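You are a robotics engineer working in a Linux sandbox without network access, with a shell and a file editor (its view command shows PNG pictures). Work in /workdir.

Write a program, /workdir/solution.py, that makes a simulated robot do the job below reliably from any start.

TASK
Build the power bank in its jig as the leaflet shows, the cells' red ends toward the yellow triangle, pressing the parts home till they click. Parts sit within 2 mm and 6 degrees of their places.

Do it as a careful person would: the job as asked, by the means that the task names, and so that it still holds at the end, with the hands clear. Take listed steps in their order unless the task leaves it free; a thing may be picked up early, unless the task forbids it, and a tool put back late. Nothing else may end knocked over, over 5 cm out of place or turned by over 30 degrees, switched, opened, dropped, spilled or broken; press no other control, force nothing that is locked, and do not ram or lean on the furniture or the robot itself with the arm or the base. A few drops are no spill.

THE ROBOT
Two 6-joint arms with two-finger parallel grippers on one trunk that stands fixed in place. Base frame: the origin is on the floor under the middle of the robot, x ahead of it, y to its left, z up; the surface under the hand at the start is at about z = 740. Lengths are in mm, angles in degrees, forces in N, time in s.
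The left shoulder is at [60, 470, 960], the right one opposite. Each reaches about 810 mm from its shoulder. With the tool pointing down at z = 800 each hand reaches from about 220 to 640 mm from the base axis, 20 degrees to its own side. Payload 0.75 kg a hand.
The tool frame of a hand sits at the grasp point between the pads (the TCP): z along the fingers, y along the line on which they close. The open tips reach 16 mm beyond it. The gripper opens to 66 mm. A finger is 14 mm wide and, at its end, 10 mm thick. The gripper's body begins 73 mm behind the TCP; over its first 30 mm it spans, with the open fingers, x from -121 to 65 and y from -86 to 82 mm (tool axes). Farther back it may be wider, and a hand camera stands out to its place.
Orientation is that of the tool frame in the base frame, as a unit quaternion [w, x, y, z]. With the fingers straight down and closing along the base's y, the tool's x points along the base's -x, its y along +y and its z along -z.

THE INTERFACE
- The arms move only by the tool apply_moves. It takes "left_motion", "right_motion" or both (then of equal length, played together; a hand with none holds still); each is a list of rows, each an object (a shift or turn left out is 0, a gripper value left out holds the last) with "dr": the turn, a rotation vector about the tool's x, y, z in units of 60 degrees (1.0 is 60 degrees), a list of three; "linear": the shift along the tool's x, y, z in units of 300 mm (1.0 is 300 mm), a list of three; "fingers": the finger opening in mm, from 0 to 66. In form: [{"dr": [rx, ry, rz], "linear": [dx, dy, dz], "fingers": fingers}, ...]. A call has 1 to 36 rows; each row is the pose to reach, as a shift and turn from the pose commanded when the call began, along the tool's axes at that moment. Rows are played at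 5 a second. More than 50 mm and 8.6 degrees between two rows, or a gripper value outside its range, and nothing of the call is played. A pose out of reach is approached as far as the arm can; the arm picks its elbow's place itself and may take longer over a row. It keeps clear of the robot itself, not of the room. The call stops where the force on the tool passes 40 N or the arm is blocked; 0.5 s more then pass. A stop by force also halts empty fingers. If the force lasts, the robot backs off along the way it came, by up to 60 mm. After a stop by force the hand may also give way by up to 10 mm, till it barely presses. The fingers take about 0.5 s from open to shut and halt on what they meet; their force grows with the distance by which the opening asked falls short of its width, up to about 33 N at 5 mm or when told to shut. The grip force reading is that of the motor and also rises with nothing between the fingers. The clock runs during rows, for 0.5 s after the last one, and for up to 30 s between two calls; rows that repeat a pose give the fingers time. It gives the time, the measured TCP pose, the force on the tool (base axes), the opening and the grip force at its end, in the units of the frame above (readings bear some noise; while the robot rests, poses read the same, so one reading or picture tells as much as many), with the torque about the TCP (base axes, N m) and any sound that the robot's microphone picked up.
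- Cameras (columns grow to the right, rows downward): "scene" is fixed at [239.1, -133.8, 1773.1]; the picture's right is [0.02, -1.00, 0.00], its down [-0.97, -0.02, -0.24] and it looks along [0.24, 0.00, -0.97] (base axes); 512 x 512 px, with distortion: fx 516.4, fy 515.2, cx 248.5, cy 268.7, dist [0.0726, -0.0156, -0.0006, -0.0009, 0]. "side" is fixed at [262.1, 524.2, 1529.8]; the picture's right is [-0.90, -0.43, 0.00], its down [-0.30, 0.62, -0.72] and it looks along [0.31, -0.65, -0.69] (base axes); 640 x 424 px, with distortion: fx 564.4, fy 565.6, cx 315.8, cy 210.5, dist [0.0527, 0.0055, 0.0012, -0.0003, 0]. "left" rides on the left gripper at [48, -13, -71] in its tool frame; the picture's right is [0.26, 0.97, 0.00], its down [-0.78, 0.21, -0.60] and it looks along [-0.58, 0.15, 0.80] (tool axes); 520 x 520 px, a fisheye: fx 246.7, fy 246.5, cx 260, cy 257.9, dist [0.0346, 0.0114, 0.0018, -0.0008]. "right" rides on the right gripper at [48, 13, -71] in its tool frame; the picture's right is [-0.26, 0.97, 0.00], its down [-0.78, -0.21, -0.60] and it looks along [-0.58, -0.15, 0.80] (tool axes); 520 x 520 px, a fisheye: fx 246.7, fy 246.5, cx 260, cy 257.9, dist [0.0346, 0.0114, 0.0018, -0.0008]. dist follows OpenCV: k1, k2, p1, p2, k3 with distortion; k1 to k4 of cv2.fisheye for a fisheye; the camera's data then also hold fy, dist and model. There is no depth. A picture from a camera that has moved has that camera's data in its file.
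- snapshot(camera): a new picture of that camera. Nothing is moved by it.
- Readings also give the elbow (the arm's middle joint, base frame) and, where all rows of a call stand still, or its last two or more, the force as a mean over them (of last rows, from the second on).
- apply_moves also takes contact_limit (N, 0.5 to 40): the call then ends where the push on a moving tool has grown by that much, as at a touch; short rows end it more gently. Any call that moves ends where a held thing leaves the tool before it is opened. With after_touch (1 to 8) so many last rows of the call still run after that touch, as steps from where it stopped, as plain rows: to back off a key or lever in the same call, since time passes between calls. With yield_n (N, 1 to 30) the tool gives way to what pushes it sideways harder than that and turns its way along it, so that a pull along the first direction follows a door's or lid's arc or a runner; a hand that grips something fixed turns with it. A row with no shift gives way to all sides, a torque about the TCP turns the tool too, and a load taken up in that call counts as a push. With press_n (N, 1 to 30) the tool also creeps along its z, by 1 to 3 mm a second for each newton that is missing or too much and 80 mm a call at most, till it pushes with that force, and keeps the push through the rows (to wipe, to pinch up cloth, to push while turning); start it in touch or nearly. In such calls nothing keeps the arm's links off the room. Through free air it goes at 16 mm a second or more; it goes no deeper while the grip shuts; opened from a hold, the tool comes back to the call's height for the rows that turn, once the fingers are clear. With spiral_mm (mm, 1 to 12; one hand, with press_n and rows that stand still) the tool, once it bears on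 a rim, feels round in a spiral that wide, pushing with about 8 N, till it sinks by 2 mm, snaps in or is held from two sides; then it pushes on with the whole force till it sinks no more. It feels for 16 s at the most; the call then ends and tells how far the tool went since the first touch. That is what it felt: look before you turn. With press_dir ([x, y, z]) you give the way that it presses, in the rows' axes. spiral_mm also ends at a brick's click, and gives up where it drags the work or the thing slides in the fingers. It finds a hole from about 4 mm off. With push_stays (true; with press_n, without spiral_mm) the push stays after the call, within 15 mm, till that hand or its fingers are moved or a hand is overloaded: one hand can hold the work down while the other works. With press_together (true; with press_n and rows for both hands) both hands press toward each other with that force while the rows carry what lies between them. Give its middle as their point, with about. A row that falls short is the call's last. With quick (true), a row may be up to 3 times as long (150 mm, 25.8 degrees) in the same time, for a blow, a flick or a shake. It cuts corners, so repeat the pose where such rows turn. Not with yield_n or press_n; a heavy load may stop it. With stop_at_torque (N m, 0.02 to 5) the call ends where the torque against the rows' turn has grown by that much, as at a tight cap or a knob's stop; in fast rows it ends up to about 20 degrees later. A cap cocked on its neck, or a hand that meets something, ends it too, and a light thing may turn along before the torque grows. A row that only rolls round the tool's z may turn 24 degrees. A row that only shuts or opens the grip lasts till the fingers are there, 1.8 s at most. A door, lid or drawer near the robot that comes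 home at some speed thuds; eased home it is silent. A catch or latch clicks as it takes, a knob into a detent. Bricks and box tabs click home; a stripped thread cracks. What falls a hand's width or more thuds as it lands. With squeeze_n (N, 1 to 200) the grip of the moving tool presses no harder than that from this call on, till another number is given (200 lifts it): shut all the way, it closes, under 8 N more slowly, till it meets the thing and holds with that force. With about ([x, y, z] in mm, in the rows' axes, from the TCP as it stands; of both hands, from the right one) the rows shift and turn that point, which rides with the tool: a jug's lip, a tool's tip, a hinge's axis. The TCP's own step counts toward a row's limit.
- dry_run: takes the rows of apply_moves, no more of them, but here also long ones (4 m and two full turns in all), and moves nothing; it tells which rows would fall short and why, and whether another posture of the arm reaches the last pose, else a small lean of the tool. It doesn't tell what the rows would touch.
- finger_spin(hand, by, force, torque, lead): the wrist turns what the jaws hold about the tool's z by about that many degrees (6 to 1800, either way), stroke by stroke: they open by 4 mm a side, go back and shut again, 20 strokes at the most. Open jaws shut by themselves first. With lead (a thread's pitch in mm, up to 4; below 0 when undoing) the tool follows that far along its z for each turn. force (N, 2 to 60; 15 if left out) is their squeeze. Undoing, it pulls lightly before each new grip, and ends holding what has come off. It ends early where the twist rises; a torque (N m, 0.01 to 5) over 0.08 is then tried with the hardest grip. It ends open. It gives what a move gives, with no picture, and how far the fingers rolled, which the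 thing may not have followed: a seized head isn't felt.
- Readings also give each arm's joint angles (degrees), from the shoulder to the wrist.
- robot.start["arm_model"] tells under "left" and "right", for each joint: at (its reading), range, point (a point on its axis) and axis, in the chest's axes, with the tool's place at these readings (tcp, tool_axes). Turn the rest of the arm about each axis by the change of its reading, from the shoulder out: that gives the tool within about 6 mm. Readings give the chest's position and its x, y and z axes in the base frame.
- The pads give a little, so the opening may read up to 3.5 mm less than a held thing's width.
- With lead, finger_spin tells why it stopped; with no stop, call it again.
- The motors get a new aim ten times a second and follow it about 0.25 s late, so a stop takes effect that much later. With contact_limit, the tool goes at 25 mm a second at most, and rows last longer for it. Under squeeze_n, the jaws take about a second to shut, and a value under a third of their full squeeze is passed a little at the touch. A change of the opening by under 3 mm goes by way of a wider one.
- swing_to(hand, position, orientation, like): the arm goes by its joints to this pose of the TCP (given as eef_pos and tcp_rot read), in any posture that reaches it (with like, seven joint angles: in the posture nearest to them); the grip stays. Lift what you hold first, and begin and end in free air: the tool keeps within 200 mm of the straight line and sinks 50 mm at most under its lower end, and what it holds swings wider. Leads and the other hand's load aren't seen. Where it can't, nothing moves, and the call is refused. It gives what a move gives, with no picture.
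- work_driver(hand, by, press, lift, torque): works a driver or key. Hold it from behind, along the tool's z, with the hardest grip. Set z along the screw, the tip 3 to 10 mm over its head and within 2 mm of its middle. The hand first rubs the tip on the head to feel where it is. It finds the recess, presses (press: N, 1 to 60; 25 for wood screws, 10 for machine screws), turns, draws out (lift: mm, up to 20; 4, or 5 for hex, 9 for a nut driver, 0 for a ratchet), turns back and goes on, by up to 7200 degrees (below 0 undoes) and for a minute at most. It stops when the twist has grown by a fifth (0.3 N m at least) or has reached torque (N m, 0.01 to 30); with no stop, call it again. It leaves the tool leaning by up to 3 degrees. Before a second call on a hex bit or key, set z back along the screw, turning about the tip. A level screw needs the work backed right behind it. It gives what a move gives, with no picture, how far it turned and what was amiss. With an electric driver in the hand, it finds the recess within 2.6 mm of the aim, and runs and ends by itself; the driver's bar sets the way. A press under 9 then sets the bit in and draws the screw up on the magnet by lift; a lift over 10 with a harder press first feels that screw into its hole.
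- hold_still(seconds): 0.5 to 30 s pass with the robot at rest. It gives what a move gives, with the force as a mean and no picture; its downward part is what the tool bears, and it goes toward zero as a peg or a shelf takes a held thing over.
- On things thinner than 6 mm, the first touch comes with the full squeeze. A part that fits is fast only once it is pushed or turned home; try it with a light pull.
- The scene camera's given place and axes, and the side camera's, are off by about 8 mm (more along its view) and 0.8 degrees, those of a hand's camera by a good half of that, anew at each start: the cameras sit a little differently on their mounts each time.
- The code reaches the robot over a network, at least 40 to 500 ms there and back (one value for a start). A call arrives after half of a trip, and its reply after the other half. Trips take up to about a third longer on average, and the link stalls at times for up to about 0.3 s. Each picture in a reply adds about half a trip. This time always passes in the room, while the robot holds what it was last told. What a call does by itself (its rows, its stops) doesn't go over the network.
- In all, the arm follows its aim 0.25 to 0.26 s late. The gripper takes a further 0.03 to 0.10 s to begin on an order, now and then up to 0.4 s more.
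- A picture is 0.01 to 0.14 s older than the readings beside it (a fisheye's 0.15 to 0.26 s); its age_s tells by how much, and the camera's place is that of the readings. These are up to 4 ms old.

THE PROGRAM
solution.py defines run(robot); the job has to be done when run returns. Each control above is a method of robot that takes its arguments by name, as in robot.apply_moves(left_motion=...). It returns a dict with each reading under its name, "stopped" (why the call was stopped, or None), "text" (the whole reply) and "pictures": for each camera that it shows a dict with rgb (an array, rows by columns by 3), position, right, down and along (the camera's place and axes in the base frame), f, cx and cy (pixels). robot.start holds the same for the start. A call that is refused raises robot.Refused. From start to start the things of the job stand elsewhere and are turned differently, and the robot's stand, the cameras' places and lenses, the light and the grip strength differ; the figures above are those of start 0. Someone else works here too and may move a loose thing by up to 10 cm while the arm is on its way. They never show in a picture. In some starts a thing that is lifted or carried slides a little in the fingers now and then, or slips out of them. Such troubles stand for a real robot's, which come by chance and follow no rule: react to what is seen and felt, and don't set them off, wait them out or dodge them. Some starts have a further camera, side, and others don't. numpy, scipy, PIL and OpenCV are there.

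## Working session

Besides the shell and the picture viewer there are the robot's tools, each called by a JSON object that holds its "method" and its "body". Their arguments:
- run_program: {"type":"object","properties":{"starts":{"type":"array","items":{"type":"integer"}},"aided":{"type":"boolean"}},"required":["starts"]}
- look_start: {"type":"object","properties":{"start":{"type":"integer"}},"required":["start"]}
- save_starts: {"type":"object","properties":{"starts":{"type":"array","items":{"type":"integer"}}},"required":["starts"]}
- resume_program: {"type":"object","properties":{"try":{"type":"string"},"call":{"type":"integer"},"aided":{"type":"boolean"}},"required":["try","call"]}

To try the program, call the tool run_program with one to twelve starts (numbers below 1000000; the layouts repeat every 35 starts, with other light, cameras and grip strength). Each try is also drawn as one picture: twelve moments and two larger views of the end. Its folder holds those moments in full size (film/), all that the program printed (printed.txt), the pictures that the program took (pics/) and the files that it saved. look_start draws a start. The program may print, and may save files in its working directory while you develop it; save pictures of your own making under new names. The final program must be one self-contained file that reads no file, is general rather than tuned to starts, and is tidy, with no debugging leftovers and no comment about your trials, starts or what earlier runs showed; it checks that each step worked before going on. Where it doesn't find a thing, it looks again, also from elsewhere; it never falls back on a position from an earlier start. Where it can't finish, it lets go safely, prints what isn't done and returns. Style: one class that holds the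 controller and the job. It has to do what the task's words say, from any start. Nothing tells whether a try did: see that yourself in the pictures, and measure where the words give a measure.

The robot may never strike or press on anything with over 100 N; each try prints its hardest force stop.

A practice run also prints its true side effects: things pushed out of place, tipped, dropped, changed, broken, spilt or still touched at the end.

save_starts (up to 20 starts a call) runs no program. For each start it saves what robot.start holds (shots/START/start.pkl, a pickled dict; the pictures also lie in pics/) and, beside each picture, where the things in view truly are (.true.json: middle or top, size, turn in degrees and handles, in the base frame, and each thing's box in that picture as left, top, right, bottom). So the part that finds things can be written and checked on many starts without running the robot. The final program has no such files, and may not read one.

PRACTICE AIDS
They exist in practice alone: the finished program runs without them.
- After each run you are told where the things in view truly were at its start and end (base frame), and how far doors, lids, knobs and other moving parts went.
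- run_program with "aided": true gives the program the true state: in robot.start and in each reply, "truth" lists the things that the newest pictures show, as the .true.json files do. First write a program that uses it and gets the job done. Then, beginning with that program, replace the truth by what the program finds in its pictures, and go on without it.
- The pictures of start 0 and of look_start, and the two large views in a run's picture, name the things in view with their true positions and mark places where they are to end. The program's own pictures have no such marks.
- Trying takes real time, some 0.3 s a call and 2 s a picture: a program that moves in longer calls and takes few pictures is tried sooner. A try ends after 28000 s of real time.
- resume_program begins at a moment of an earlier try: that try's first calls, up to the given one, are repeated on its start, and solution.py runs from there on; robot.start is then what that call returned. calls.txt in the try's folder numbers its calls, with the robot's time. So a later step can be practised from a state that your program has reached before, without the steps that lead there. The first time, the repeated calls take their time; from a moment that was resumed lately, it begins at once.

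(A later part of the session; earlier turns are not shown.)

```bash
cd /workdir; cat src/d_vision* src/e_arms* src/f_grips*
```

```text
# --------------------------------------------------------------------- vision

OPPONENT = np.array([[0.3, 0.3, 0.3], [0.9, -0.9, 0.0], [0.5, 0.5, -1.0]], np.float32)


def camera_pose(picture):
    left, _, right = np.linalg.svd(np.array([picture[k] for k in ("right", "down", "along")], float).T)
    pose = shift(*picture["position"])
    pose[:3, :3] = left @ right
    return pose


def view_of(picture):
    """A picture with its lens and the pose of its camera."""
    rgb = np.ascontiguousarray(picture["rgb"][..., :3])
    return Record(rgb=rgb, tones=rgb.astype(np.float32) @ OPPONENT.T, pose=camera_pose(picture),
                  fisheye=picture.get("model") == "fisheye",
                  dist=np.r_[picture.get("dist", []), np.zeros(5)][:5],
                  focal=np.array([picture["f"], picture.get("fy", picture["f"])], float),
                  centre=np.array([picture["cx"], picture["cy"]], float),
                  usable=np.ones(rgb.shape[:2], np.uint8), fingers=[])


def project(view, points):
    """The pixels of points in the base frame."""
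    local = (points - view.pose[:3, 3]) @ view.pose[:3, :3]
    k = view.dist
    if view.fisheye:
        radius = np.hypot(local[..., 0], local[..., 1]) + 1e-9
        angle = np.arctan2(radius, local[..., 2])
        square = np.minimum(angle * angle, 2.5)
        bent = angle * (1 + square * (k[0] + square * (k[1] + square * (k[2] + square * k[3]))))
        flat = local[..., :2] * (bent / radius)[..., None]
    else:
        depth = np.maximum(local[..., 2], 1.0)
        x, y = local[..., 0] / depth, local[..., 1] / depth
        square = np.minimum(x * x + y * y, 1.5)
        scale = 1 + square * (k[0] + square * (k[1] + square * k[4]))
        flat = np.stack([x * scale + 2 * k[2] * x * y + k[3] * (square + 2 * x * x),
                         y * scale + k[2] * (square + 2 * y * y) + 2 * k[3] * x * y], -1)
    return flat * view.focal + view.centre


def sample(image, pixels, mode=cv2.INTER_LINEAR):
    """An image's values at a two-dimensional array of pixels."""
    return cv2.remap(image, pixels.astype(np.float32), None, mode)


def in_sight(view, pixels):
    return sample(view.usable, pixels[None], cv2.INTER_NEAREST)[0] > 0


def body(model, pose):
    return Record(model=model, pose=pose)


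def cast(bodies, origin, rays):
    """The depth, shaded colour and index of the body that each ray meets first."""
    depth = np.full(len(rays), np.inf)
    colour = np.zeros((len(rays), 3))
    owner = np.full(len(rays), -1)
    for index, thing in enumerate(bodies):
        model, rot = thing.model, thing.pose[:3, :3]
        start, along = (origin - thing.pose[:3, 3]) @ rot, rays @ rot + 1e-9
        first, second = (model.low - start) / along, (model.high - start) / along
        enter, leave = np.minimum(first, second).max(1), np.maximum(first, second).min(1)
        near = np.flatnonzero((enter <= leave + 1e-3) & (leave > 0) & (enter < depth))
        height = (model.planes[:, :3] @ start + model.planes[:, 3]).astype(np.float32)[:, None]
        for begin in range(0, len(near), 2000):
            chosen = near[begin:begin + 2000]
            slope = model.planes[:, :3] @ along[chosen].T.astype(np.float32)
            slope[slope == 0] = 1e-9
            reach = -height / slope
            entries = np.where(slope < 0, reach, np.float32(-1))
            enter = np.maximum.reduceat(entries, model.starts)
            leave = np.minimum.reduceat(np.where(slope > 0, reach, np.float32(1e9)), model.starts)
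            enter = np.where((enter < leave) & (enter > 0), enter, np.inf).min(0)
            hit = enter < depth[chosen]
            face = np.abs(entries[:, hit] - enter[hit]).argmin(0)
            light = 0.62 + 0.38 * np.clip(model.planes[face, :3] @ rot[2], -0.3, 1)
            chosen = chosen[hit]
            depth[chosen], owner[chosen] = enter[hit], index
            colour[chosen] = model.colours[face] * light[:, None]
    return depth, colour, owner


def outline(view, group, others, spacing=3.0):
    """Points on the visible edges of a group of bodies, with the contrast expected there."""
    origin = view.pose[:3, 3]
    points, tangents = [], []
    for thing in group:
        edges = thing.model.edges @ thing.pose[:3, :3].T
        first, last = edges[:, 0] + thing.pose[:3, 3], edges[:, 1] + thing.pose[:3, 3]
        facing = np.einsum("ijk,ik->ij", edges[:, 2:], origin - first) > 0
        crease = np.einsum("ij,ij->i", edges[:, 2], edges[:, 3]) < 0.85
        drawn = (facing[:, 0] != facing[:, 1]) | (crease & facing[:, 0])
        first, last = first[drawn], last[drawn]
        length = np.linalg.norm(project(view, last) - project(view, first), axis=1)
        count = np.where(length > 0.8, np.clip(np.round(length / spacing), 1, 70), 0).astype(int)
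        edge = np.repeat(np.arange(len(count)), count)
        part = (np.arange(len(edge)) - np.repeat(np.cumsum(count) - count, count) + 0.5) / count[edge]
        points.append(first[edge] + part[:, None] * (last - first)[edge])
        tangents.append(unit(last - first)[edge])
    points, tangents = np.vstack(points), np.vstack(tangents)
    if len(points):
        seen = in_sight(view, project(view, points))
        points, tangents = points[seen], tangents[seen]
    bodies = group + others + view.fingers
    distance = np.linalg.norm(points - origin, axis=1)
    rays = (points - origin) / distance[:, None]
    aside = unit(np.cross(rays, tangents)) / view.focal[0]
    seen = cast(bodies, origin, rays)[0] > distance - 0.15
    points, tangents, rays, aside = points[seen], tangents[seen], rays[seen], aside[seen]
    _, colour, owner = cast(bodies, origin, np.vstack([rays + 0.8 * aside, rays - 0.8 * aside]))
    colour, owner = colour.reshape(2, -1, 3), owner.reshape(2, -1)
    contrast = (colour[0] - colour[1]) @ OPPONENT.T
    strength = np.linalg.norm(contrast, axis=1)
    keep = (strength > 7) & (owner >= 0).all(0) & (owner < len(group)).any(0)
    return Record(points=points[keep], tangents=tangents[keep], contrast=unit(contrast[keep]),
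                  weight=np.minimum(strength[keep] / 45, 1.0), view=view)


def edge_normals(edges, motion):
    """The pixels of moved edge points and the directions across their edges."""
    view = edges.view
    points, tangents = apply(motion, edges.points), edges.tangents @ motion[:3, :3].T
    pixels = project(view, points)
    along = unit(project(view, points + 0.1 * tangents) - pixels)
    return pixels, along, np.stack([-along[:, 1], along[:, 0]], 1)


def edge_response(change, contrast):
    """How well changes of tone agree with the expected contrast, from 0 to 1."""
    agreed = np.maximum((change * contrast).sum(-1), 0)
    return agreed * agreed / ((np.linalg.norm(change, axis=-1) + 1e-3) * (agreed + 14))


def probe(edges, motion, reach):
    """For each edge point, the three best edges in the picture within reach pixels."""
    pixels, along, across = edge_normals(edges, motion)
    steps = np.arange(-2 * reach - 3, 2 * reach + 4) / 2
    line = pixels[:, None] + steps[:, None] * across[:, None]
    profile = sum(sample(edges.view.tones, line + side * along[:, None]) for side in (-1, 0, 1)) / 3
    change = (profile[:, 4:] + profile[:, 3:-1] - profile[:, 1:-3] - profile[:, :-4]) / 1.5
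    slope = (change * edges.contrast[:, None]).sum(-1)
    before, middle, after = slope[:, :-2], slope[:, 1:-1], slope[:, 2:]
    quality = edge_response(change, edges.contrast[:, None])[:, 1:-1]
    quality = quality * ((middle >= before) & (middle > after) & (middle > 3))
    place = steps[3:-3] + 0.25 * (after - before) / np.maximum(2 * middle - before - after, 1e-6)
    best = np.argsort(-quality, axis=1)[:, :3]
    return Record(pixels=pixels, across=across, place=np.take_along_axis(place, best, 1),
                  quality=np.take_along_axis(quality, best, 1))


def best_slide(edges, reach):
    """The shift in the base frame, across the line of sight, that best lays edges on the picture."""
    view = edges.view
    pick = np.unique(np.linspace(0, len(edges.points) - 1, 220).astype(int))
    points, weight = edges.points[pick], edges.weight[pick]
    pixels, _, across = (values[pick] for values in edge_normals(edges, np.eye(4)))
    middle = np.average(points, 0, np.linalg.norm(points - view.pose[:3, 3], axis=1) ** -2)
    sight = middle - view.pose[:3, 3]
    size = np.linalg.norm(sight) / view.focal[0]
    first = unit(np.cross(sight, view.pose[:3, 1]))
    axes = np.array([first, unit(np.cross(sight, first))]) * size
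    flow = np.stack([project(view, points + axis) - pixels for axis in axes], 1)
    stride = max(1.0, reach / size / 18)
    steps = np.arange(-reach / size, reach / size + 1e-6, stride)
    grid = np.array([step for step in product(steps, steps) if np.hypot(*step) <= reach / size] or [(0, 0)])
    moved = pixels[:, None] + grid @ flow
    aside = (0.7 + 0.6 * stride) * across[:, None]
    change = sample(view.tones, moved + aside) - sample(view.tones, moved - aside)
    score = weight @ edge_response(change, edges.contrast[pick, None])
    score *= 1 - 0.1 * (grid ** 2).sum(1) * (size / reach) ** 2
    return grid[score.argmax()] @ axes


def edge_slopes(edges, motion, across, handle):
    """How far each point moves across its edge for the six motions of the handle frame."""
    points = apply(motion, edges.points)
    pixels = project(edges.view, points)
    gradient = np.stack([((project(edges.view, points + 0.05 * axis) - pixels) * across).sum(1) / 0.05
                         for axis in handle[:3, :3].T], 1)
    return np.hstack([gradient, np.cross(apply(inverse(handle), points), gradient)])


def matches(found, offset, width):
    """The distance to the likeliest edge of each point, and the trust it deserves."""
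    errors = found.place - offset[:, None]
    trust = found.quality / (1 + (errors / width) ** 2) ** 2
    best = trust.argmax(1)[:, None]
    return np.take_along_axis(errors, best, 1)[:, 0], np.take_along_axis(trust, best, 1)[:, 0]


def fit(views, group, others, handle, sigma, search=0.0, reaches=(6, 3, 2), start=None, rigid=False):
    """Moves a group of bodies onto its edges in the views.

    The motion is sought in the frame handle, where sigma tells how far it may be expected
    to go. search is how far to look for the group first; with rigid, the others go along.
    The result holds the motion, the share of the edges that was found, and what the
    pictures alone tell about the motion.
    """
    def motion_of(values):
        return handle @ twist(values) @ inverse(handle)

    def traced(values):
        moved = [body(thing.model, motion_of(values) @ thing.pose) for thing in group + others]
        sets = [outline(view, moved[:len(group)], moved[len(group):] if rigid else others) for view in views]
        return [edges for edges in sets if len(edges.points) >= 8], inverse(motion_of(values))

    step = np.zeros(6) if start is None else np.array(start, float)
    result = Record(motion=np.eye(4), step=step, score=0.0, count=0, handle=handle,
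                    information=np.zeros((6, 6)), pull=np.zeros(6))
    sets, back = traced(step)
    if sets and search:
        step[:3] += best_slide(sets[-1], search) @ handle[:3, :3]
        sets, back = traced(step)
    for stage, reach in enumerate(reaches):
        if stage == len(reaches) - 1 and stage:
            sets, back = traced(step)
        if not sets:
            return result
        found = [probe(edges, motion_of(step) @ back, reach) for edges in sets]
        for width in (0.7 * reach, 0.5 * reach, 0.4 * reach, 0.35 * reach):
            information, pull, agreed, total = np.zeros((6, 6)), np.zeros(6), 0.0, 0.0
            motion = motion_of(step) @ back
            for edges, hits in zip(sets, found):
                offset = ((project(edges.view, apply(motion, edges.points)) - hits.pixels) * hits.across).sum(1)
                errors, trust = matches(hits, offset, width)
                slopes = edge_slopes(edges, motion, hits.across, shift(*(handle[:3, :3] @ step[:3])) @ handle)
                weight = trust * edges.weight / (0.3 + 0.5 * width ** 2)
                information += slopes.T @ (slopes * weight[:, None])
                pull += slopes.T @ (weight * errors)
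                agreed += edges.weight @ np.minimum(matches(hits, offset, 1.5)[1] / 0.6, 1)
                total += edges.weight.sum()
            step = step + np.linalg.solve(information + np.diag(sigma ** -2.0), pull - step / sigma ** 2)
    result.motion, result.step, result.score, result.count = motion_of(step), step, agreed / total, total
    result.information, result.pull = information, step / sigma ** 2
    return result


# ----------------------------------------------------------------------- arms
# Joint angles are in degrees: waist, shoulder, elbow, swivel, pitch and roll.

LINK, CRANK, HAND, TIP = 300.0, 60.0, 200.0, 16.0
REACH = 591.0
JOINT_LOW = np.array([-120, -95, 10, -150, 12, -168])
JOINT_HIGH = np.array([120, 66, 165, 150, 121, 168])
STIFFNESS = np.array([100, 265, 227, 37, 37, 20]) * 1000 * DEG
FRICTION = np.array([0.09, 0.9, 0.3, 0.07, 0.14, 0.12])
DOWN = np.diag([-1.0, 1.0, -1.0, 1.0])


def tool_pose(shoulder, joints):
    waist, lift, elbow, swivel, pitch, roll = joints
    return (shift(*shoulder) @ turn(z=waist) @ turn(y=lift) @ shift(CRANK, 0, LINK) @ turn(y=elbow)
            @ shift(z=LINK) @ turn(z=swivel) @ turn(y=pitch) @ turn(z=roll) @ shift(z=HAND))


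def joint_angles(shoulder, poses):
    """The joint angles for a tool pose, or for an array of them."""
    x, y, z = np.moveaxis(poses[..., :3, 3] - HAND * poses[..., :3, 2] - shoulder, -1, 0)
    upper, crank = np.hypot(LINK, CRANK), np.arctan2(CRANK, LINK)
    bend = np.arccos(np.clip((x * x + y * y + z * z - upper ** 2 - LINK ** 2) / (2 * upper * LINK), -1, 1))
    lift = np.arctan2(np.hypot(x, y), z) - np.arctan2(LINK * np.sin(bend), upper + LINK * np.cos(bend))
    waist = np.arctan2(y, x)
    cosine, sine = np.cos(waist)[..., None], np.sin(waist)[..., None]
    out, aside = cosine * poses[..., 0, :] + sine * poses[..., 1, :], cosine * poses[..., 1, :] - sine * poses[..., 0, :]
    cosine, sine = np.cos(lift + bend)[..., None], np.sin(lift + bend)[..., None]
    across, along = cosine * out - sine * poses[..., 2, :], sine * out + cosine * poses[..., 2, :]
    return np.stack([waist, lift - crank, bend + crank, np.arctan2(aside[..., 2], across[..., 2]),
                     np.arccos(np.clip(along[..., 2], -1, 1)), np.arctan2(along[..., 1], -along[..., 0])], -1) / DEG


def within_reach(joints):
    least_elbow = 2 * np.arccos(REACH / (np.hypot(LINK, CRANK) + LINK)) + np.arctan2(CRANK, LINK)
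    return (joints[..., 2] * DEG > least_elbow) & ((joints > JOINT_LOW) & (joints < JOINT_HIGH)).all(-1)


def droop(joints):
    """How far the motors must aim beyond the joints to bear the arm's weight."""
    upper, fore = np.sin(np.cumsum(joints[1:3]) * DEG)
    return np.array([0, -0.5 - 0.72 * upper - 0.54 * fore, -0.4 * fore, 0, 0, 0])


def joint_errors(calibration, joints):
    """How far the links stand off their motors: a constant, and a sag under their own weight."""
    upper, fore, hand = np.moveaxis(np.sin(np.cumsum(joints[..., [1, 2, 4]], -1) * DEG), -1, 0)
    errors = np.zeros_like(joints) + calibration[:6]
    errors[..., [1, 2, 4]] += calibration[6:9] * np.stack([(upper + fore) / 2 - 0.7, fore - 0.8, hand], -1)
    return errors


def camera_mount(side, calibration):
    """The pose of a hand's camera in the tool frame; side is 1 on the left and -1 on the right."""
    axes = np.array([[0.2558 * side, 0.9667, 0], [-0.776, 0.2049 * side, -0.5965], [-0.5765, 0.1532 * side, 0.8026]])
    place = np.array([48, -13 * side, -71]) + calibration[9:12]
    return camera_pose(dict(right=axes[0], down=axes[1], along=axes[2], position=place)) @ turn(*calibration[12:15])


def read_pose(reply, name):
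    w, *axis = unit(np.array(reply[name + "_tcp_rot"], float))
    return twist([*reply[name + "_eef_pos"], *(unit(np.array(axis)) * 2 * np.arctan2(np.linalg.norm(axis), w))])


def quaternion(pose):
    rotation = untwist(pose)[3:]
    angle = np.linalg.norm(rotation)
    return [float(value) for value in (np.cos(angle / 2), *(unit(rotation) * np.sin(angle / 2)))]


def finger_bodies(tool, gap):
    """The two wedges, followed by the two bulks."""
    return [body(FINGERS[side][piece], tool @ shift(y=side * gap / 2)) for piece in (0, 1) for side in (1, -1)]


# ---------------------------------------------------------------------- grips

def skin(corners, spacing):
    """Points all over a solid with eight corners."""
    corners = corners.reshape(2, 2, 2, 3)
    counts = [int(np.linalg.norm(np.diff(corners, axis=axis), axis=-1).max() / spacing) + 2 for axis in range(3)]
    shares = np.array(list(product(*[np.linspace(0, 1, count) for count in counts])))
    shares = shares[((shares == 0) | (shares == 1)).any(1)]
    return np.einsum("in,jn,kn,ijkl->nl", *[np.array([1 - share, share]) for share in shares.T], corners)


WEDGE = np.where(box(0, 1, 0, 1, 0, 1)[:, 2:], box(-1, 9, 0.4, 2, 0, TIP), box(-18.7, 18.9, 4.9, 23.6, -34, 0))
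FINGER_SKIN = np.vstack([skin(box(-7, 7, 0, 10, 13, TIP), 1.8), skin(box(-7, 7, 0, 10, -8, 10), 3.6), skin(WEDGE, 5)])
HAND_SKIN = np.vstack([skin(solid, 12) for solid in (
    box(-40, 40, -86, 86, -110, -73), box(30, 65, -33, 33, -100, -62), box(-121, -40, -36, 36, -120, -73),
    box(-22, 29, -50, 50, -73, -38))])
CORNER, GRAIN = np.array([160.0, -520.0]), 0.5
MARGINS = (0.5, 1.5, 3.5, 8.0)


def relief_of(bodies):
    """Height maps of bodies, each grown sideways by one of the margins."""
    heights = np.full((1320, 1840), TABLE, np.float32)
    for thing in bodies:
        model, (rot, place) = thing.model, (thing.pose[:3, :3], thing.pose[:3, 3])
        for corners, planes in zip(model.solids, np.split(model.planes, model.starts[1:])):
            corners, normals = apply(thing.pose, corners), planes[:, :3] @ rot.T
            cells = np.round((corners[:, :2] - CORNER) / GRAIN).astype(np.int32)
            low, high = np.clip(cells.min(0), 0, heights.shape), np.clip(cells.max(0) + 1, 0, heights.shape)
            if (high <= low).any() or corners[:, 2].max() <= TABLE:
                continue
            x, y = (CORNER[axis] + GRAIN * np.arange(low[axis], high[axis]) for axis in (0, 1))
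            top = np.full(high - low, corners[:, 2].max())
            for normal, offset in zip(normals, planes[:, 3] - normals @ place):
                if normal[2] > 0.1:
                    top = np.minimum(top, -(offset + normal[0] * x[:, None] + normal[1] * y) / normal[2])
            covered = cv2.fillConvexPoly(np.zeros(top.shape, np.uint8), cv2.convexHull((cells - low)[:, ::-1].copy()), 1)
            window = heights[low[0]:high[0], low[1]:high[1]]
            np.maximum(window, top * covered, out=window, casting="unsafe")
    return [cv2.dilate(heights, np.ones((int(2 * margin / GRAIN) + 1,) * 2, np.uint8)) for margin in MARGINS]


def overlap(maps, points):
    """For each height map, how far the points must rise to be above it."""
    cells = np.clip(((points[:, :2] - CORNER) / GRAIN + 0.5).astype(int), 0, np.array(maps[0].shape) - 1)
    return np.array([(heights[cells[:, 0], cells[:, 1]] - points[:, 2]).max() for heights in maps])


def finger_overlap(relief, tool, gap):
    fingers = FINGER_SKIN + (0, gap / 2, 0)
    return overlap(relief[:3], apply(tool, np.vstack([fingers, fingers * (1, -1, 1)])))


def hand_overlap(relief, tool):
    return overlap(relief[3:], apply(tool, HAND_SKIN))[0] + 4


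def grips(width, yaw, point, depth, cost=0.0, narrow=False, pitches=(0, 8, 16, 24, 32)):
    """Ways to pinch a part at a point, which the pads cover by depth.

    With yaw 0 the fingers close along the part's y. A narrow feature is taken with the
    lower corner of leaning pads.
    """
    found = []
    for flip, pitch in product((0, 180), sorted({sign * pitch for pitch in pitches for sign in (1, -1)})):
        touch = np.array([np.sign(-pitch) * (6.5 - depth) * narrow, 0, TIP - depth])
        pose = shift(*point) @ turn(z=yaw + flip) @ DOWN @ turn(y=pitch) @ shift(*-touch)
        found.append(Record(pose=pose, width=width, touch=touch, cost=cost))
    return found


def kind(name, model, ways, twins=(np.eye(4),)):
    """A kind of part; twins are the turns that leave it as it is."""
    return Record(name=name, model=model, grips=ways, twins=np.array(twins), costs=np.array([way.cost for way in ways]),
                  tools=np.array([[twin @ way.pose for twin in twins] for way in ways]))


PANEL_GRIPS = grips(6, 90, (0, 0, 7), 2.2) + grips(38.7, 0, (0, 0, 6), 2.5, 3, True)
KINDS = {entry.name: entry for entry in (
    kind("lower shell", LOWER_SHELL, [way for x in (0, -25, -50) for way in grips(47.8, 0, (x, 0, -1), 4, (x / 25) ** 2)]),
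    kind("cell", CELL, [way for x in (0, 10, -10, 20, -20) for way in grips(18, 0, (x, 0, 0), 2.5, abs(x) / 8)],
         [turn(x=roll) for roll in (0, 8, -8, 16, -16, 24, -24, 32, -32)]),
    kind("charge board", CHARGE_BOARD, [way for yaw in (90, 60, 120, 30, 150, 0)
                                        for way in grips(4.4, yaw, (0, -12, 1.2), 1.4, 0, True)]),
    kind("indicator", INDICATOR, grips(20, 0, (0, 0, 2), 2.2, 0, True) + grips(12, 90, (0, 0, 2), 2.2, 0, True)),
    kind("button", BUTTON, grips(9, 0, (0, 0, 5), 2.2, 0, True), [turn(z=yaw) for yaw in range(0, 360, 15)]),
    kind("torch panel", TORCH_PANEL, PANEL_GRIPS),
    kind("port panel", PORT_PANEL, PANEL_GRIPS),
    kind("upper shell", UPPER_SHELL, [way for x in (0, -25, -50) for way in grips(47.8, 0, (x, 0, 0.5), 3.5, (x / 25) ** 2)]),
    kind("window", WINDOW, grips(17, 90, (0, 0, 0.9), 1.3, 0, True) + grips(25, 0, (0, 0, 0.9), 1.3, 0, True)))}

# The leaflet's steps: each part with the place of its middle above the lower shell's underside.
STEPS = (("lower shell", 0, 0, 6.7), ("cell", -23.1, 11, 11), ("cell", 45.4, 11, 11), ("cell", -23.1, -11, 11),
         ("cell", 45.4, -11, 11), ("charge board", -69.2, 0, 10.2), ("indicator", -69.2, 6.85, 14.1),
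         ("button", -69.2, -12, 16.8), ("torch panel", 84.7, 0, 11.3), ("port panel", -84.7, 0, 11.3),
         ("upper shell", 0, 0, 16.6), ("window", -69.2, 6.85, 21.7))
BED = 19.4
```

```bash
cd /workdir; cat src/h_control* src/i_sight* src/j_plan* src/k_job*
```

```text
# ------------------------------------------------------------ controller and job

CALIBRATION_SPREAD = np.r_[1.5, 2, 2, 2.5, 2.5, 2.5, 1, 1, 1, 4, 4, 4, 0.6, 0.6, 0.6]
CRUISE = 850.0
DETOUR_COST = 4.0


class PowerBankBuilder:
    """Drives the two arms and does the job."""

    def __init__(self, robot):
        self.robot = robot
        self.left, self.right = self.arms = [self.new_arm("left", 1, 0), self.new_arm("right", -1, 15)]
        self.jig = Record(name="jig", model=JIG, pose=None, slots=slice(30, 33))
        self.tray = Record(name="parts board", model=TRAY, pose=None, slots=slice(33, 36))
        self.state = np.zeros(36)
        self.covariance = np.diag(np.r_[CALIBRATION_SPREAD, CALIBRATION_SPREAD, 20, 20, 3, 20, 20, 3] ** 2)
        self.parts, self.leaflets = [], []
        self.note(robot.start)

    def new_arm(self, name, side, first_slot):
        start = self.robot.start
        shoulder = np.round(np.add(start["arm_model"][name]["point"][1], start["chest position"]))
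        return Record(name=name, side=side, shoulder=shoulder, slots=slice(first_slot, first_slot + 15),
                      command=read_pose(start, name), joints=None, gap=66.0, force=None, held=None, parked=False,
                      lead=np.zeros(6), bias=np.zeros(6))

    # ------------------------------------------------------------------ motion

    def note(self, reply):
        """Takes over the readings of a reply."""
        for arm in self.arms:
            if arm.name + "_eef_pos" in reply:
                arm.joints = joint_angles(arm.shoulder, read_pose(reply, arm.name))
                arm.gap, arm.force = reply[arm.name + "_finger_gap"], np.array(reply[arm.name + "_force"])
        return reply

    def hand(self, arm, joints=None, state=None):
        """Where the tool truly is."""
        joints = arm.joints if joints is None else joints
        calibration = (self.state if state is None else state)[arm.slots]
        return tool_pose(arm.shoulder, joints + joint_errors(calibration, joints))

    def solve(self, arm, pose):
        """The motor angles that truly bring the tool to a pose."""
        links = joint_angles(arm.shoulder, pose)
        calibration = self.state[arm.slots]
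        return links - joint_errors(calibration, links - joint_errors(calibration, links))

    def reaches(self, arm, pose):
        return within_reach(self.solve(arm, pose))

    def aim(self, arm, joints):
        """The command under which the motors come to rest at these angles."""
        return joints + droop(joints) + FRICTION * arm.lead + arm.bias

    def synchronise(self, arm):
        """Gives the arm an absolute command, from which the relative ones are reckoned."""
        arm.command = tool_pose(arm.shoulder, self.aim(arm, arm.joints))
        self.note(self.robot.swing_to(hand=arm.name, position=arm.command[:3, 3].tolist(),
                                      orientation=quaternion(arm.command)))

    def play(self, arm, aims, gap=None, **options):
        """Commands the motors through a list of joint angles; tells whether all were played."""
        path = [arm.command]
        for aim in aims:
            last = path[-1]
            step = untwist(inverse(last) @ tool_pose(arm.shoulder, aim))
            count = int(max(np.linalg.norm(step[:3]) / 46, np.linalg.norm(step[3:]) / DEG / 8)) + 1
            path += [last @ twist(step * (index + 1) / count) for index in range(count)]
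        for begin in range(1, len(path), 20):
            poses = path[begin:begin + 20]
            steps = [untwist(inverse(arm.command) @ pose) for pose in poses]
            rows = [dict(linear=(step[:3] / 300).tolist(), dr=(step[3:] / DEG / 60).tolist()) for step in steps]
            if gap is not None:
                rows = [dict(row, fingers=float(gap)) for row in rows]
            reply = self.note(self.robot.apply_moves(**{arm.name + "_motion": rows}, **options))
            arm.command = poses[-1]
            if reply["stopped"]:
                arm.command = read_pose(reply, arm.name)
                return False
        return True

    def glide(self, arm, path, gap=None, free=True, holds=1):
        """Follows joint angles, leading each motor by its friction; in free air it learns what is missing."""
        aims, last = [], arm.joints
        for joints in path:
            arm.lead = np.clip(arm.lead + (joints - last) / 0.005, -1, 1)
            aims.append(self.aim(arm, joints))
            last = joints
        done = self.play(arm, aims + aims[-1:] * holds, gap)
        if done and free:
            arm.bias = np.clip(arm.bias + 0.45 * (last - arm.joints), -1.5, 1.5)
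        return done

    def line(self, arm, start, goal, stride):
        """Joint angles along which the tool goes straight, while its roll joint turns evenly."""
        first, last = self.hand(arm, start), self.hand(arm, goal)
        lean = np.arccos(np.clip(first[:3, 2] @ last[:3, 2], -1, 1)) / DEG
        swing = np.abs(goal - start)[[0, 3, 5]].sum() + lean
        count = int(np.ceil(max(np.linalg.norm((last - first)[:3, 3]) / stride, swing / 6.5, 1)))
        path = []
        for share in np.arange(1, count + 1) / count:
            pose = self.hand(arm, start + share * (goal - start))
            pose[:3, 3] = (first + share * (last - first))[:3, 3]
            joints = self.solve(arm, pose)
            path.append(joints if joints[2] > min(start[2], goal[2]) - 3 else start + share * (goal - start))
        return path

    def move(self, arm, *poses, stride=35.0, gap=None, free=True):
        path, start = [], arm.joints
        for pose in poses:
            path += self.line(arm, start, self.solve(arm, pose), stride)
            start = path[-1]
        return self.glide(arm, path, gap, free, holds=2)

    def swing_in(self, arm, pose, point, rise=5.0, free=True):
        """Comes down on a pose slowly, rocking about a point of the tool so that no joint sticks."""
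        pivot = shift(*apply(pose, point)) @ turn(z=self.solve(arm, pose)[0])
        start = self.solve(arm, shift(z=rise) @ pivot @ turn(x=1.1, y=-1.1) @ inverse(pivot) @ pose)
        path = self.line(arm, arm.joints, start, 3.0) + self.line(arm, start, self.solve(arm, pose), rise / 7.5)
        return self.glide(arm, path, free=free, holds=3)

    def miss(self, arm, pose, point):
        """How far a point of the tool is from where a pose has it."""
        return apply(self.hand(arm), point) - apply(pose, point)

    def settle(self, arm, pose, point, tolerance, tries=6):
        """Swings in until a point of the tool is in its place."""
        for _ in range(tries):
            if np.linalg.norm(self.miss(arm, pose, point) * (1, 1, 0.6)) < tolerance:
                return True
            self.swing_in(arm, pose, point)
            tolerance *= 1.1
        return False

    def above(self, arm, pose):
        """A pose at cruising height over another, drawn in toward the shoulder as far as needed."""
        inward = unit((arm.shoulder - pose[:3, 3]) * (1, 1, 0))
        for step in range(0, 120, 10):
            raised = shift(*(step * inward + UP * max(CRUISE - pose[2, 3], 0))) @ pose
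            if self.reaches(arm, raised):
                break
        return raised

    def travel(self, arm, pose, gap=None):
        """Goes up, across and down to a pose."""
        here = self.hand(arm)
        if np.hypot(*(pose - here)[:2, 3]) < 15 and np.linalg.norm(untwist(inverse(here) @ pose)[3:]) < 10 * DEG:
            return self.move(arm, pose, stride=12, gap=gap)
        return self.move(arm, self.above(arm, here), self.above(arm, pose), pose, stride=30, gap=gap)

    def park(self, arm):
        if not arm.parked:
            self.travel(arm, shift(300, arm.side * 530, 900) @ DOWN)
            arm.parked = True

    def take_turn(self, arm):
        """Gets the other arm out of the way."""
        self.park(self.right if arm is self.left else self.left)
        arm.parked = False

    def set_gap(self, arm, gap, **options):
        self.play(arm, [joint_angles(arm.shoulder, arm.command)] * 3, gap, **options)

    def push(self, arm, force, rows=4):
        """Presses with the fingertips by a force given in the base frame, and lets up again."""
        tip = apply(self.hand(arm), (0, 0, TIP))
        levers = np.array([apply(self.hand(arm, arm.joints + step), (0, 0, TIP)) - tip for step in np.eye(6) * 0.01])
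        wind = levers @ force / (0.01 * DEG) / STIFFNESS
        arm.lead = np.clip(wind / 0.1, -1, 1)
        rest = self.aim(arm, arm.joints)
        return self.play(arm, [rest + wind * share for share in (0.4, 0.7, *[1.0] * rows)])

    def relax(self, arm):
        arm.lead = np.zeros(6)
        self.play(arm, [self.aim(arm, arm.joints)])

    # ------------------------------------------------------------------- sight

    def scenery(self, *without):
        """The bodies of all things whose place is known."""
        things = [thing for thing in [self.jig, self.tray] + self.parts
                  if thing.pose is not None and not any(thing is other for other in without)]
        fixed = [body(CRADLES, self.tray.pose), body(DESK, np.eye(4))]
        return [body(thing.model, thing.pose) for thing in things] + self.leaflets + fixed

    def aim_view(self, arm, view):
        """Gives a hand camera's picture the pose that the calibration has for it."""
        tool = self.hand(arm)
        view.pose = tool @ camera_mount(arm.side, self.state[arm.slots])
        view.fingers = finger_bodies(tool, arm.gap)
        if arm.held:
            arm.held.pose = tool @ arm.held.in_hand

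    def snapshot(self, arm):
        view = view_of(self.note(self.robot.snapshot(camera=arm.name))["pictures"][arm.name])
        rows, columns = np.indices(view.usable.shape)
        view.usable[(np.hypot(columns - view.centre[0], rows - view.centre[1]) > 285) | (rows > 450)] = 0
        self.aim_view(arm, view)
        return view

    def landmark_pose(self, landmark, state):
        x, y, yaw = state[landmark.slots]
        return shift(x, y, TABLE) @ turn(z=yaw)

    def learn(self, view, found, predict, floor):
        """Kalman update by a fit; predict gives the fitted thing in the camera's frame for a state."""
        handle = inverse(view.pose) @ found.handle @ twist(found.step)
        seen = inverse(view.pose) @ found.motion @ view.pose @ predict(self.state)
        damping = np.linalg.inv(np.eye(6) + found.information * floor ** 2)
        information, pull = damping @ found.information, damping @ found.pull
        prior, state = np.linalg.inv(self.covariance), self.state.copy()

        def offset(values):
            return untwist(inverse(handle) @ predict(values) @ inverse(seen) @ handle)

        for _ in range(2):
            now = offset(state)
            slopes = np.array([offset(state + step) - now for step in np.eye(len(state)) * 0.01]).T / 0.01
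            covariance = np.linalg.inv(prior + slopes.T @ information @ slopes)
            state = state + covariance @ (slopes.T @ (pull - information @ now) - prior @ (state - self.state))
        self.state, self.covariance = state, (covariance + covariance.T) / 2
        for landmark in (self.jig, self.tray):
            if landmark.pose is not None:
                landmark.pose = self.landmark_pose(landmark, state)

    def calibrate_mount(self, arm, views, gap):
        """Finds where the camera sits from the fingers, which stay sharp in the mean of several pictures."""
        def mount(state):
            return camera_mount(arm.side, state[arm.slots])

        view = Record(**vars(views[0]))
        view.tones, view.pose, view.fingers = np.mean([v.tones for v in views], 0), mount(self.state), []
        fingers = finger_bodies(np.eye(4), gap)
        trials = [fit([view], fingers[:2], fingers[2:] + [body(BACKDROP, np.eye(4))], shift(z=TIP),
                      spread(5, 5, 5, 0.5, 0.5, 0.5), 12, (8, 5, 3, 2), np.r_[depth * view.pose[:3, 2], 0, 0, 0])
                  for depth in (0, -5, 5, -10, 10)]
        found = max(trials, key=lambda trial: trial.score)
        if found.score > 0.6:
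            self.learn(view, found, lambda state: inverse(mount(state)), spread(0.12, 0.12, 0.2, 0.4, 0.4, 0.3))
        return found.score > 0.6

    def register(self, arm, view, landmark, doubt=1.0):
        """Fits the jig or the parts board in a picture and refines the calibration by it."""
        group, others = [body(landmark.model, landmark.pose)], self.scenery(landmark)
        edges = outline(view, group, others)
        if edges.weight.sum() < 50:
            return False
        weights = np.linalg.norm(edges.points - view.pose[:3, 3], axis=1) ** -2
        handle = shift(*np.average(edges.points, 0, weights))
        if doubt > 1:
            trials = [fit([view], group, others, handle, spread(15, 15, 10, 3, 3, 4), 9 * doubt, (10, 6, 3, 2),
                          [0, 0, 0, 0, 0, yaw * DEG], True) for yaw in (-6, -2, 2, 6)]
            found = max(trials, key=lambda trial: trial.score * trial.count)
        else:
            found = fit([view], group, others, handle, spread(2, 2, 2, 0.6, 0.6, 0.6), 0, (5, 3, 2), rigid=True)
        if found.score < 0.5:
            return False

        def predict(state):
            camera = self.hand(arm, state=state) @ camera_mount(arm.side, state[arm.slots])
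            return inverse(camera) @ self.landmark_pose(landmark, state)

        self.learn(view, found, predict, spread(0.4, 0.4, 0.5, 0.2, 0.2, 0.15))
        self.aim_view(arm, view)
        return True

    def look(self, arm):
        """A picture of a hand's camera, calibrated by the jig and the parts board in it."""
        view = self.snapshot(arm)
        for landmark in (self.jig, self.tray):
            self.register(arm, view, landmark)
        return view

    # ---------------------------------------------------------------- planning

    def strain(self, arm, tools):
        """What tool poses cost for their lean; endless where the arm cannot work."""
        lean = np.arccos(np.clip(-tools[..., 2, 2], -1, 1)) / DEG
        farther = tools.copy()
        farther[..., :2, 3] += 7 * unit(tools[..., :2, 3] - arm.shoulder[:2])
        joints = self.solve(arm, farther)
        usable = (lean < 52) & within_reach(joints) & self.reaches(arm, shift(z=40) @ tools)
        return np.where(usable, (lean / 12) ** 2 + np.maximum(np.abs(joints[..., 5]) - 140, 0) / 10, np.inf)

    def hold(self, arm, grip, poses, strains, relief, seating):
        """The cheapest way to have a part in a grip: which of its twin poses, the opening and the height."""
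        best = Record(cost=np.inf, arm=arm, grip=grip)
        for index in np.argsort(strains):
            if strains[index] >= best.cost:
                break
            tool = poses[index] @ grip.pose
            bulk, shut = hand_overlap(relief, tool), finger_overlap(relief, tool, grip.width)
            for play, cost in ((2.5, 0),) if seating else ((16, 0), (9, 0.7), (4, 2.5)):
                gap = min(grip.width + play, 66)
                depths = np.maximum(finger_overlap(relief, tool, gap), shut)
                if seating:
                    rise = max(depths[0] + 0.3, bulk, 0)
                    cost += strains[index] + 0.4 * rise if rise < 15 else np.inf
                else:
                    rise = 0
                    cost += strains[index] + np.clip(depths + 0.3, 0, 1) @ (12, 3, 1) if bulk < 0 else np.inf
                    cost += np.inf if depths[0] > 1.5 else 0
                if cost < best.cost:
                    best = Record(cost=cost, arm=arm, grip=grip, pose=poses[index], gap=gap, rise=rise, seating=seating)
        return best

    def holds(self, part, pose, relief, seating):
        """The cheapest hold for each arm and each grip."""
        sort = part.kind
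        return [self.hold(arm, grip, pose @ sort.twins, (1 + seating) * strains, relief, seating)
                for arm in self.arms for grip, strains in zip(sort.grips, self.strain(arm, pose @ sort.tools))]

    def best_match(self, part, holds, pose, relief):
        """Of some holds, the one that serves best with the part at a further pose, and the hold there."""
        sort, best = part.kind, (np.inf, None, None)
        strains = np.vstack([self.strain(arm, pose @ sort.tools) for arm in self.arms])
        least = np.array([hold.cost + hold.grip.cost / 2 for hold in holds])
        for index in np.argsort(least + strains.min(1)):
            if least[index] + strains[index].min() >= best[0]:
                break
            other = self.hold(holds[index].arm, holds[index].grip, pose @ sort.twins, strains[index], relief, False)
            if least[index] + other.cost < best[0]:
                best = least[index] + other.cost, holds[index], other
        return best

    def free_spots(self, part, relief):
        """Poses in which a part can be set down on level ground between the arms."""
        heights, model = relief[2][::4, ::4], part.model
        x, y = CORNER[:, None, None] + 4 * GRAIN * np.indices(heights.shape)
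        room = sum(cv2.distanceTransform((np.abs(heights - level) < 0.3).astype(np.uint8), cv2.DIST_L2, 5)
                   for level in (TABLE, TABLE + 5)) * 4 * GRAIN
        room = np.minimum(room, x - self.tray.pose[0, 3] + TRAY.high[0])
        beyond = np.max([np.hypot(x - arm.shoulder[0], y - arm.shoulder[1]) for arm in self.arms], 0) - 575
        cost = np.where(room > 7, (np.maximum(beyond, 0) / 40) ** 2 + np.maximum(25 - room, 0) / 6, np.inf)
        foot = skin(box(*np.c_[model.low, model.high].ravel()), 2.5) - model.low * UP
        hollows, spots = -relief[0], []
        for _ in range(14):
            cell = np.unravel_index(cost.argmin(), cost.shape)
            cost[np.hypot(x - x[cell], y - y[cell]) < 16] = np.inf
            for yaw in range(0, 360, 30):
                pose = shift(x[cell], y[cell], heights[cell]) @ turn(z=yaw)
                points = apply(pose, foot)
                if overlap(relief[2:3], points)[0] < 0.3 and overlap([hollows], points * (1, 1, 0))[0] < 0.3 - heights[cell]:
                    spots.append(pose @ shift(z=-model.low[2]))
        return spots

    def plan(self, part):
        """The holds at both ends of a part's next move: to its seat, or to a spot from which it is seated better."""
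        sort, relief = part.kind, relief_of(self.scenery(part))
        ends = self.holds(part, part.pose, relief, False), self.holds(part, self.seat_of(part), relief, True)
        least = np.array([[hold.cost + hold.grip.cost / 2 for hold in holds] for holds in ends])
        index = least.sum(0).argmin()
        limit, best = least[:, index].sum(), (ends[0][index], ends[1][index])
        if limit > DETOUR_COST + least.min(1).sum():
            spots = self.free_spots(part, relief)
            bounds = [(least + np.vstack([self.strain(arm, pose @ sort.tools) for arm in self.arms]).min(1)).min(1).sum()
                      for pose in spots]
            for index in np.argsort(bounds)[:25]:
                if DETOUR_COST + bounds[index] >= limit - 0.3:
                    break
                there, onward = (self.best_match(part, holds, spots[index], relief) for holds in ends)
                if DETOUR_COST + there[0] + onward[0] < limit:
                    limit, best = DETOUR_COST + there[0] + onward[0], there[1:]
        return best if np.isfinite(limit) else None

    # ---------------------------------------------------------------- handling

    def refit(self, part, views, sigma, search=0.0, handle=None):
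        """Corrects a part's pose by pictures; tells how well it matches them."""
        handle = shift(*part.pose[:3, 3]) if handle is None else handle
        found = fit(views, [body(part.model, part.pose)], self.scenery(part), handle, sigma, search,
                    (8, 5, 3, 2) if search else (5, 3, 2))
        if found.score > 0.45:
            part.pose = found.motion @ part.pose
        return found.score

    def refit_held(self, arm, view, search=0.0):
        part, tool = arm.held, self.hand(arm)
        score = self.refit(part, [view], spread(1.2, 0.3, 1.0, 0.7, 2.5, 1.0), search, tool @ shift(*part.grip.touch))
        part.in_hand = inverse(tool) @ part.pose
        return score

    def seat_of(self, part):
        """Where a part belongs."""
        shell = self.parts[0]
        if part is shell:
            return self.jig.pose @ shift(z=BED) @ part.seat
        return shell.pose @ inverse(shell.seat) @ part.seat

    def refit_assembly(self, view, point):
        """Corrects the pose of what is built so far, as seen near a point."""
        built = [part for part in self.parts if part.done]
        group = [body(thing.model, thing.pose) for thing in [self.jig] + built]
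        found = fit([view], group, self.scenery(self.jig, *built), shift(*point), spread(1, 1, 1, 0.3, 0.3, 0.3),
                    0, (4, 3, 2), rigid=True)
        if found.score > 0.45:
            for thing in [self.jig] + built:
                thing.pose = found.motion @ thing.pose

    def pick(self, part, hold):
        arm, grip = hold.arm, hold.grip
        twin = inverse(part.pose) @ hold.pose
        self.take_turn(arm)
        views = []
        for height, sigma, search in ((40, spread(8, 8, 1.5, 2, 2, 8), 12), (14, spread(1.5, 1.5, 1, 1, 1, 2), 0)):
            self.travel(arm, shift(z=height) @ part.pose @ twin @ grip.pose, hold.gap)
            views.append(self.look(arm))
            self.refit(part, views, sigma, search)
        part.pose = part.pose @ twin
        self.settle(arm, part.pose @ grip.pose, grip.touch, 0.7)
        self.set_gap(arm, 0, squeeze_n=15)
        contact = shift(*grip.touch)
        slip = untwist(inverse(self.hand(arm) @ contact) @ part.pose @ grip.pose @ contact) * (1, 0, 1, 0, 1, 0)
        arm.held, part.grip = part, grip
        part.in_hand = contact @ twist(slip) @ inverse(grip.pose @ contact)
        self.move(arm, shift(z=25) @ self.hand(arm), stride=6)
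        self.refit_held(arm, self.look(arm))

    def release(self, arm, gap):
        arm.held.pose = self.hand(arm) @ arm.held.in_hand
        self.set_gap(arm, gap)
        arm.held = None
        self.move(arm, shift(z=25) @ self.hand(arm), stride=5)

    def set_down(self, part, hold):
        arm, touch = hold.arm, hold.grip.touch
        goal = hold.pose @ inverse(part.in_hand)
        self.travel(arm, shift(z=14) @ goal)
        self.refit_held(arm, self.look(arm))
        goal = hold.pose @ inverse(part.in_hand)
        self.move(arm, shift(z=5) @ goal, stride=2)
        self.move(arm, shift(z=-1.5) @ goal, stride=1, free=False)
        self.release(arm, hold.gap)

    def insert(self, part, hold):
        arm, touch = hold.arm, hold.grip.touch
        twin = inverse(self.seat_of(part)) @ hold.pose
        foot = apply(self.seat_of(part), skin(box(*np.c_[part.model.low, part.model.high].ravel()), 2))
        entry = max(overlap(relief_of(self.scenery(part))[1:2], foot)[0] + 1.5, hold.rise)

        def goal(height):
            return shift(z=height) @ self.seat_of(part) @ twin @ inverse(part.in_hand)

        for height in (entry + 14, entry + 3):
            self.travel(arm, goal(height))
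            view = self.look(arm)
            self.refit_held(arm, view)
            self.refit_assembly(view, self.seat_of(part)[:3, 3])
        self.settle(arm, goal(entry), touch, 0.45)
        self.move(arm, goal(hold.rise - 0.5), stride=0.8, free=False)
        print("  entry %.1f rise %.1f" % (entry, hold.rise), self.miss(arm, goal(0), touch))
        self.release(arm, hold.gap)
```

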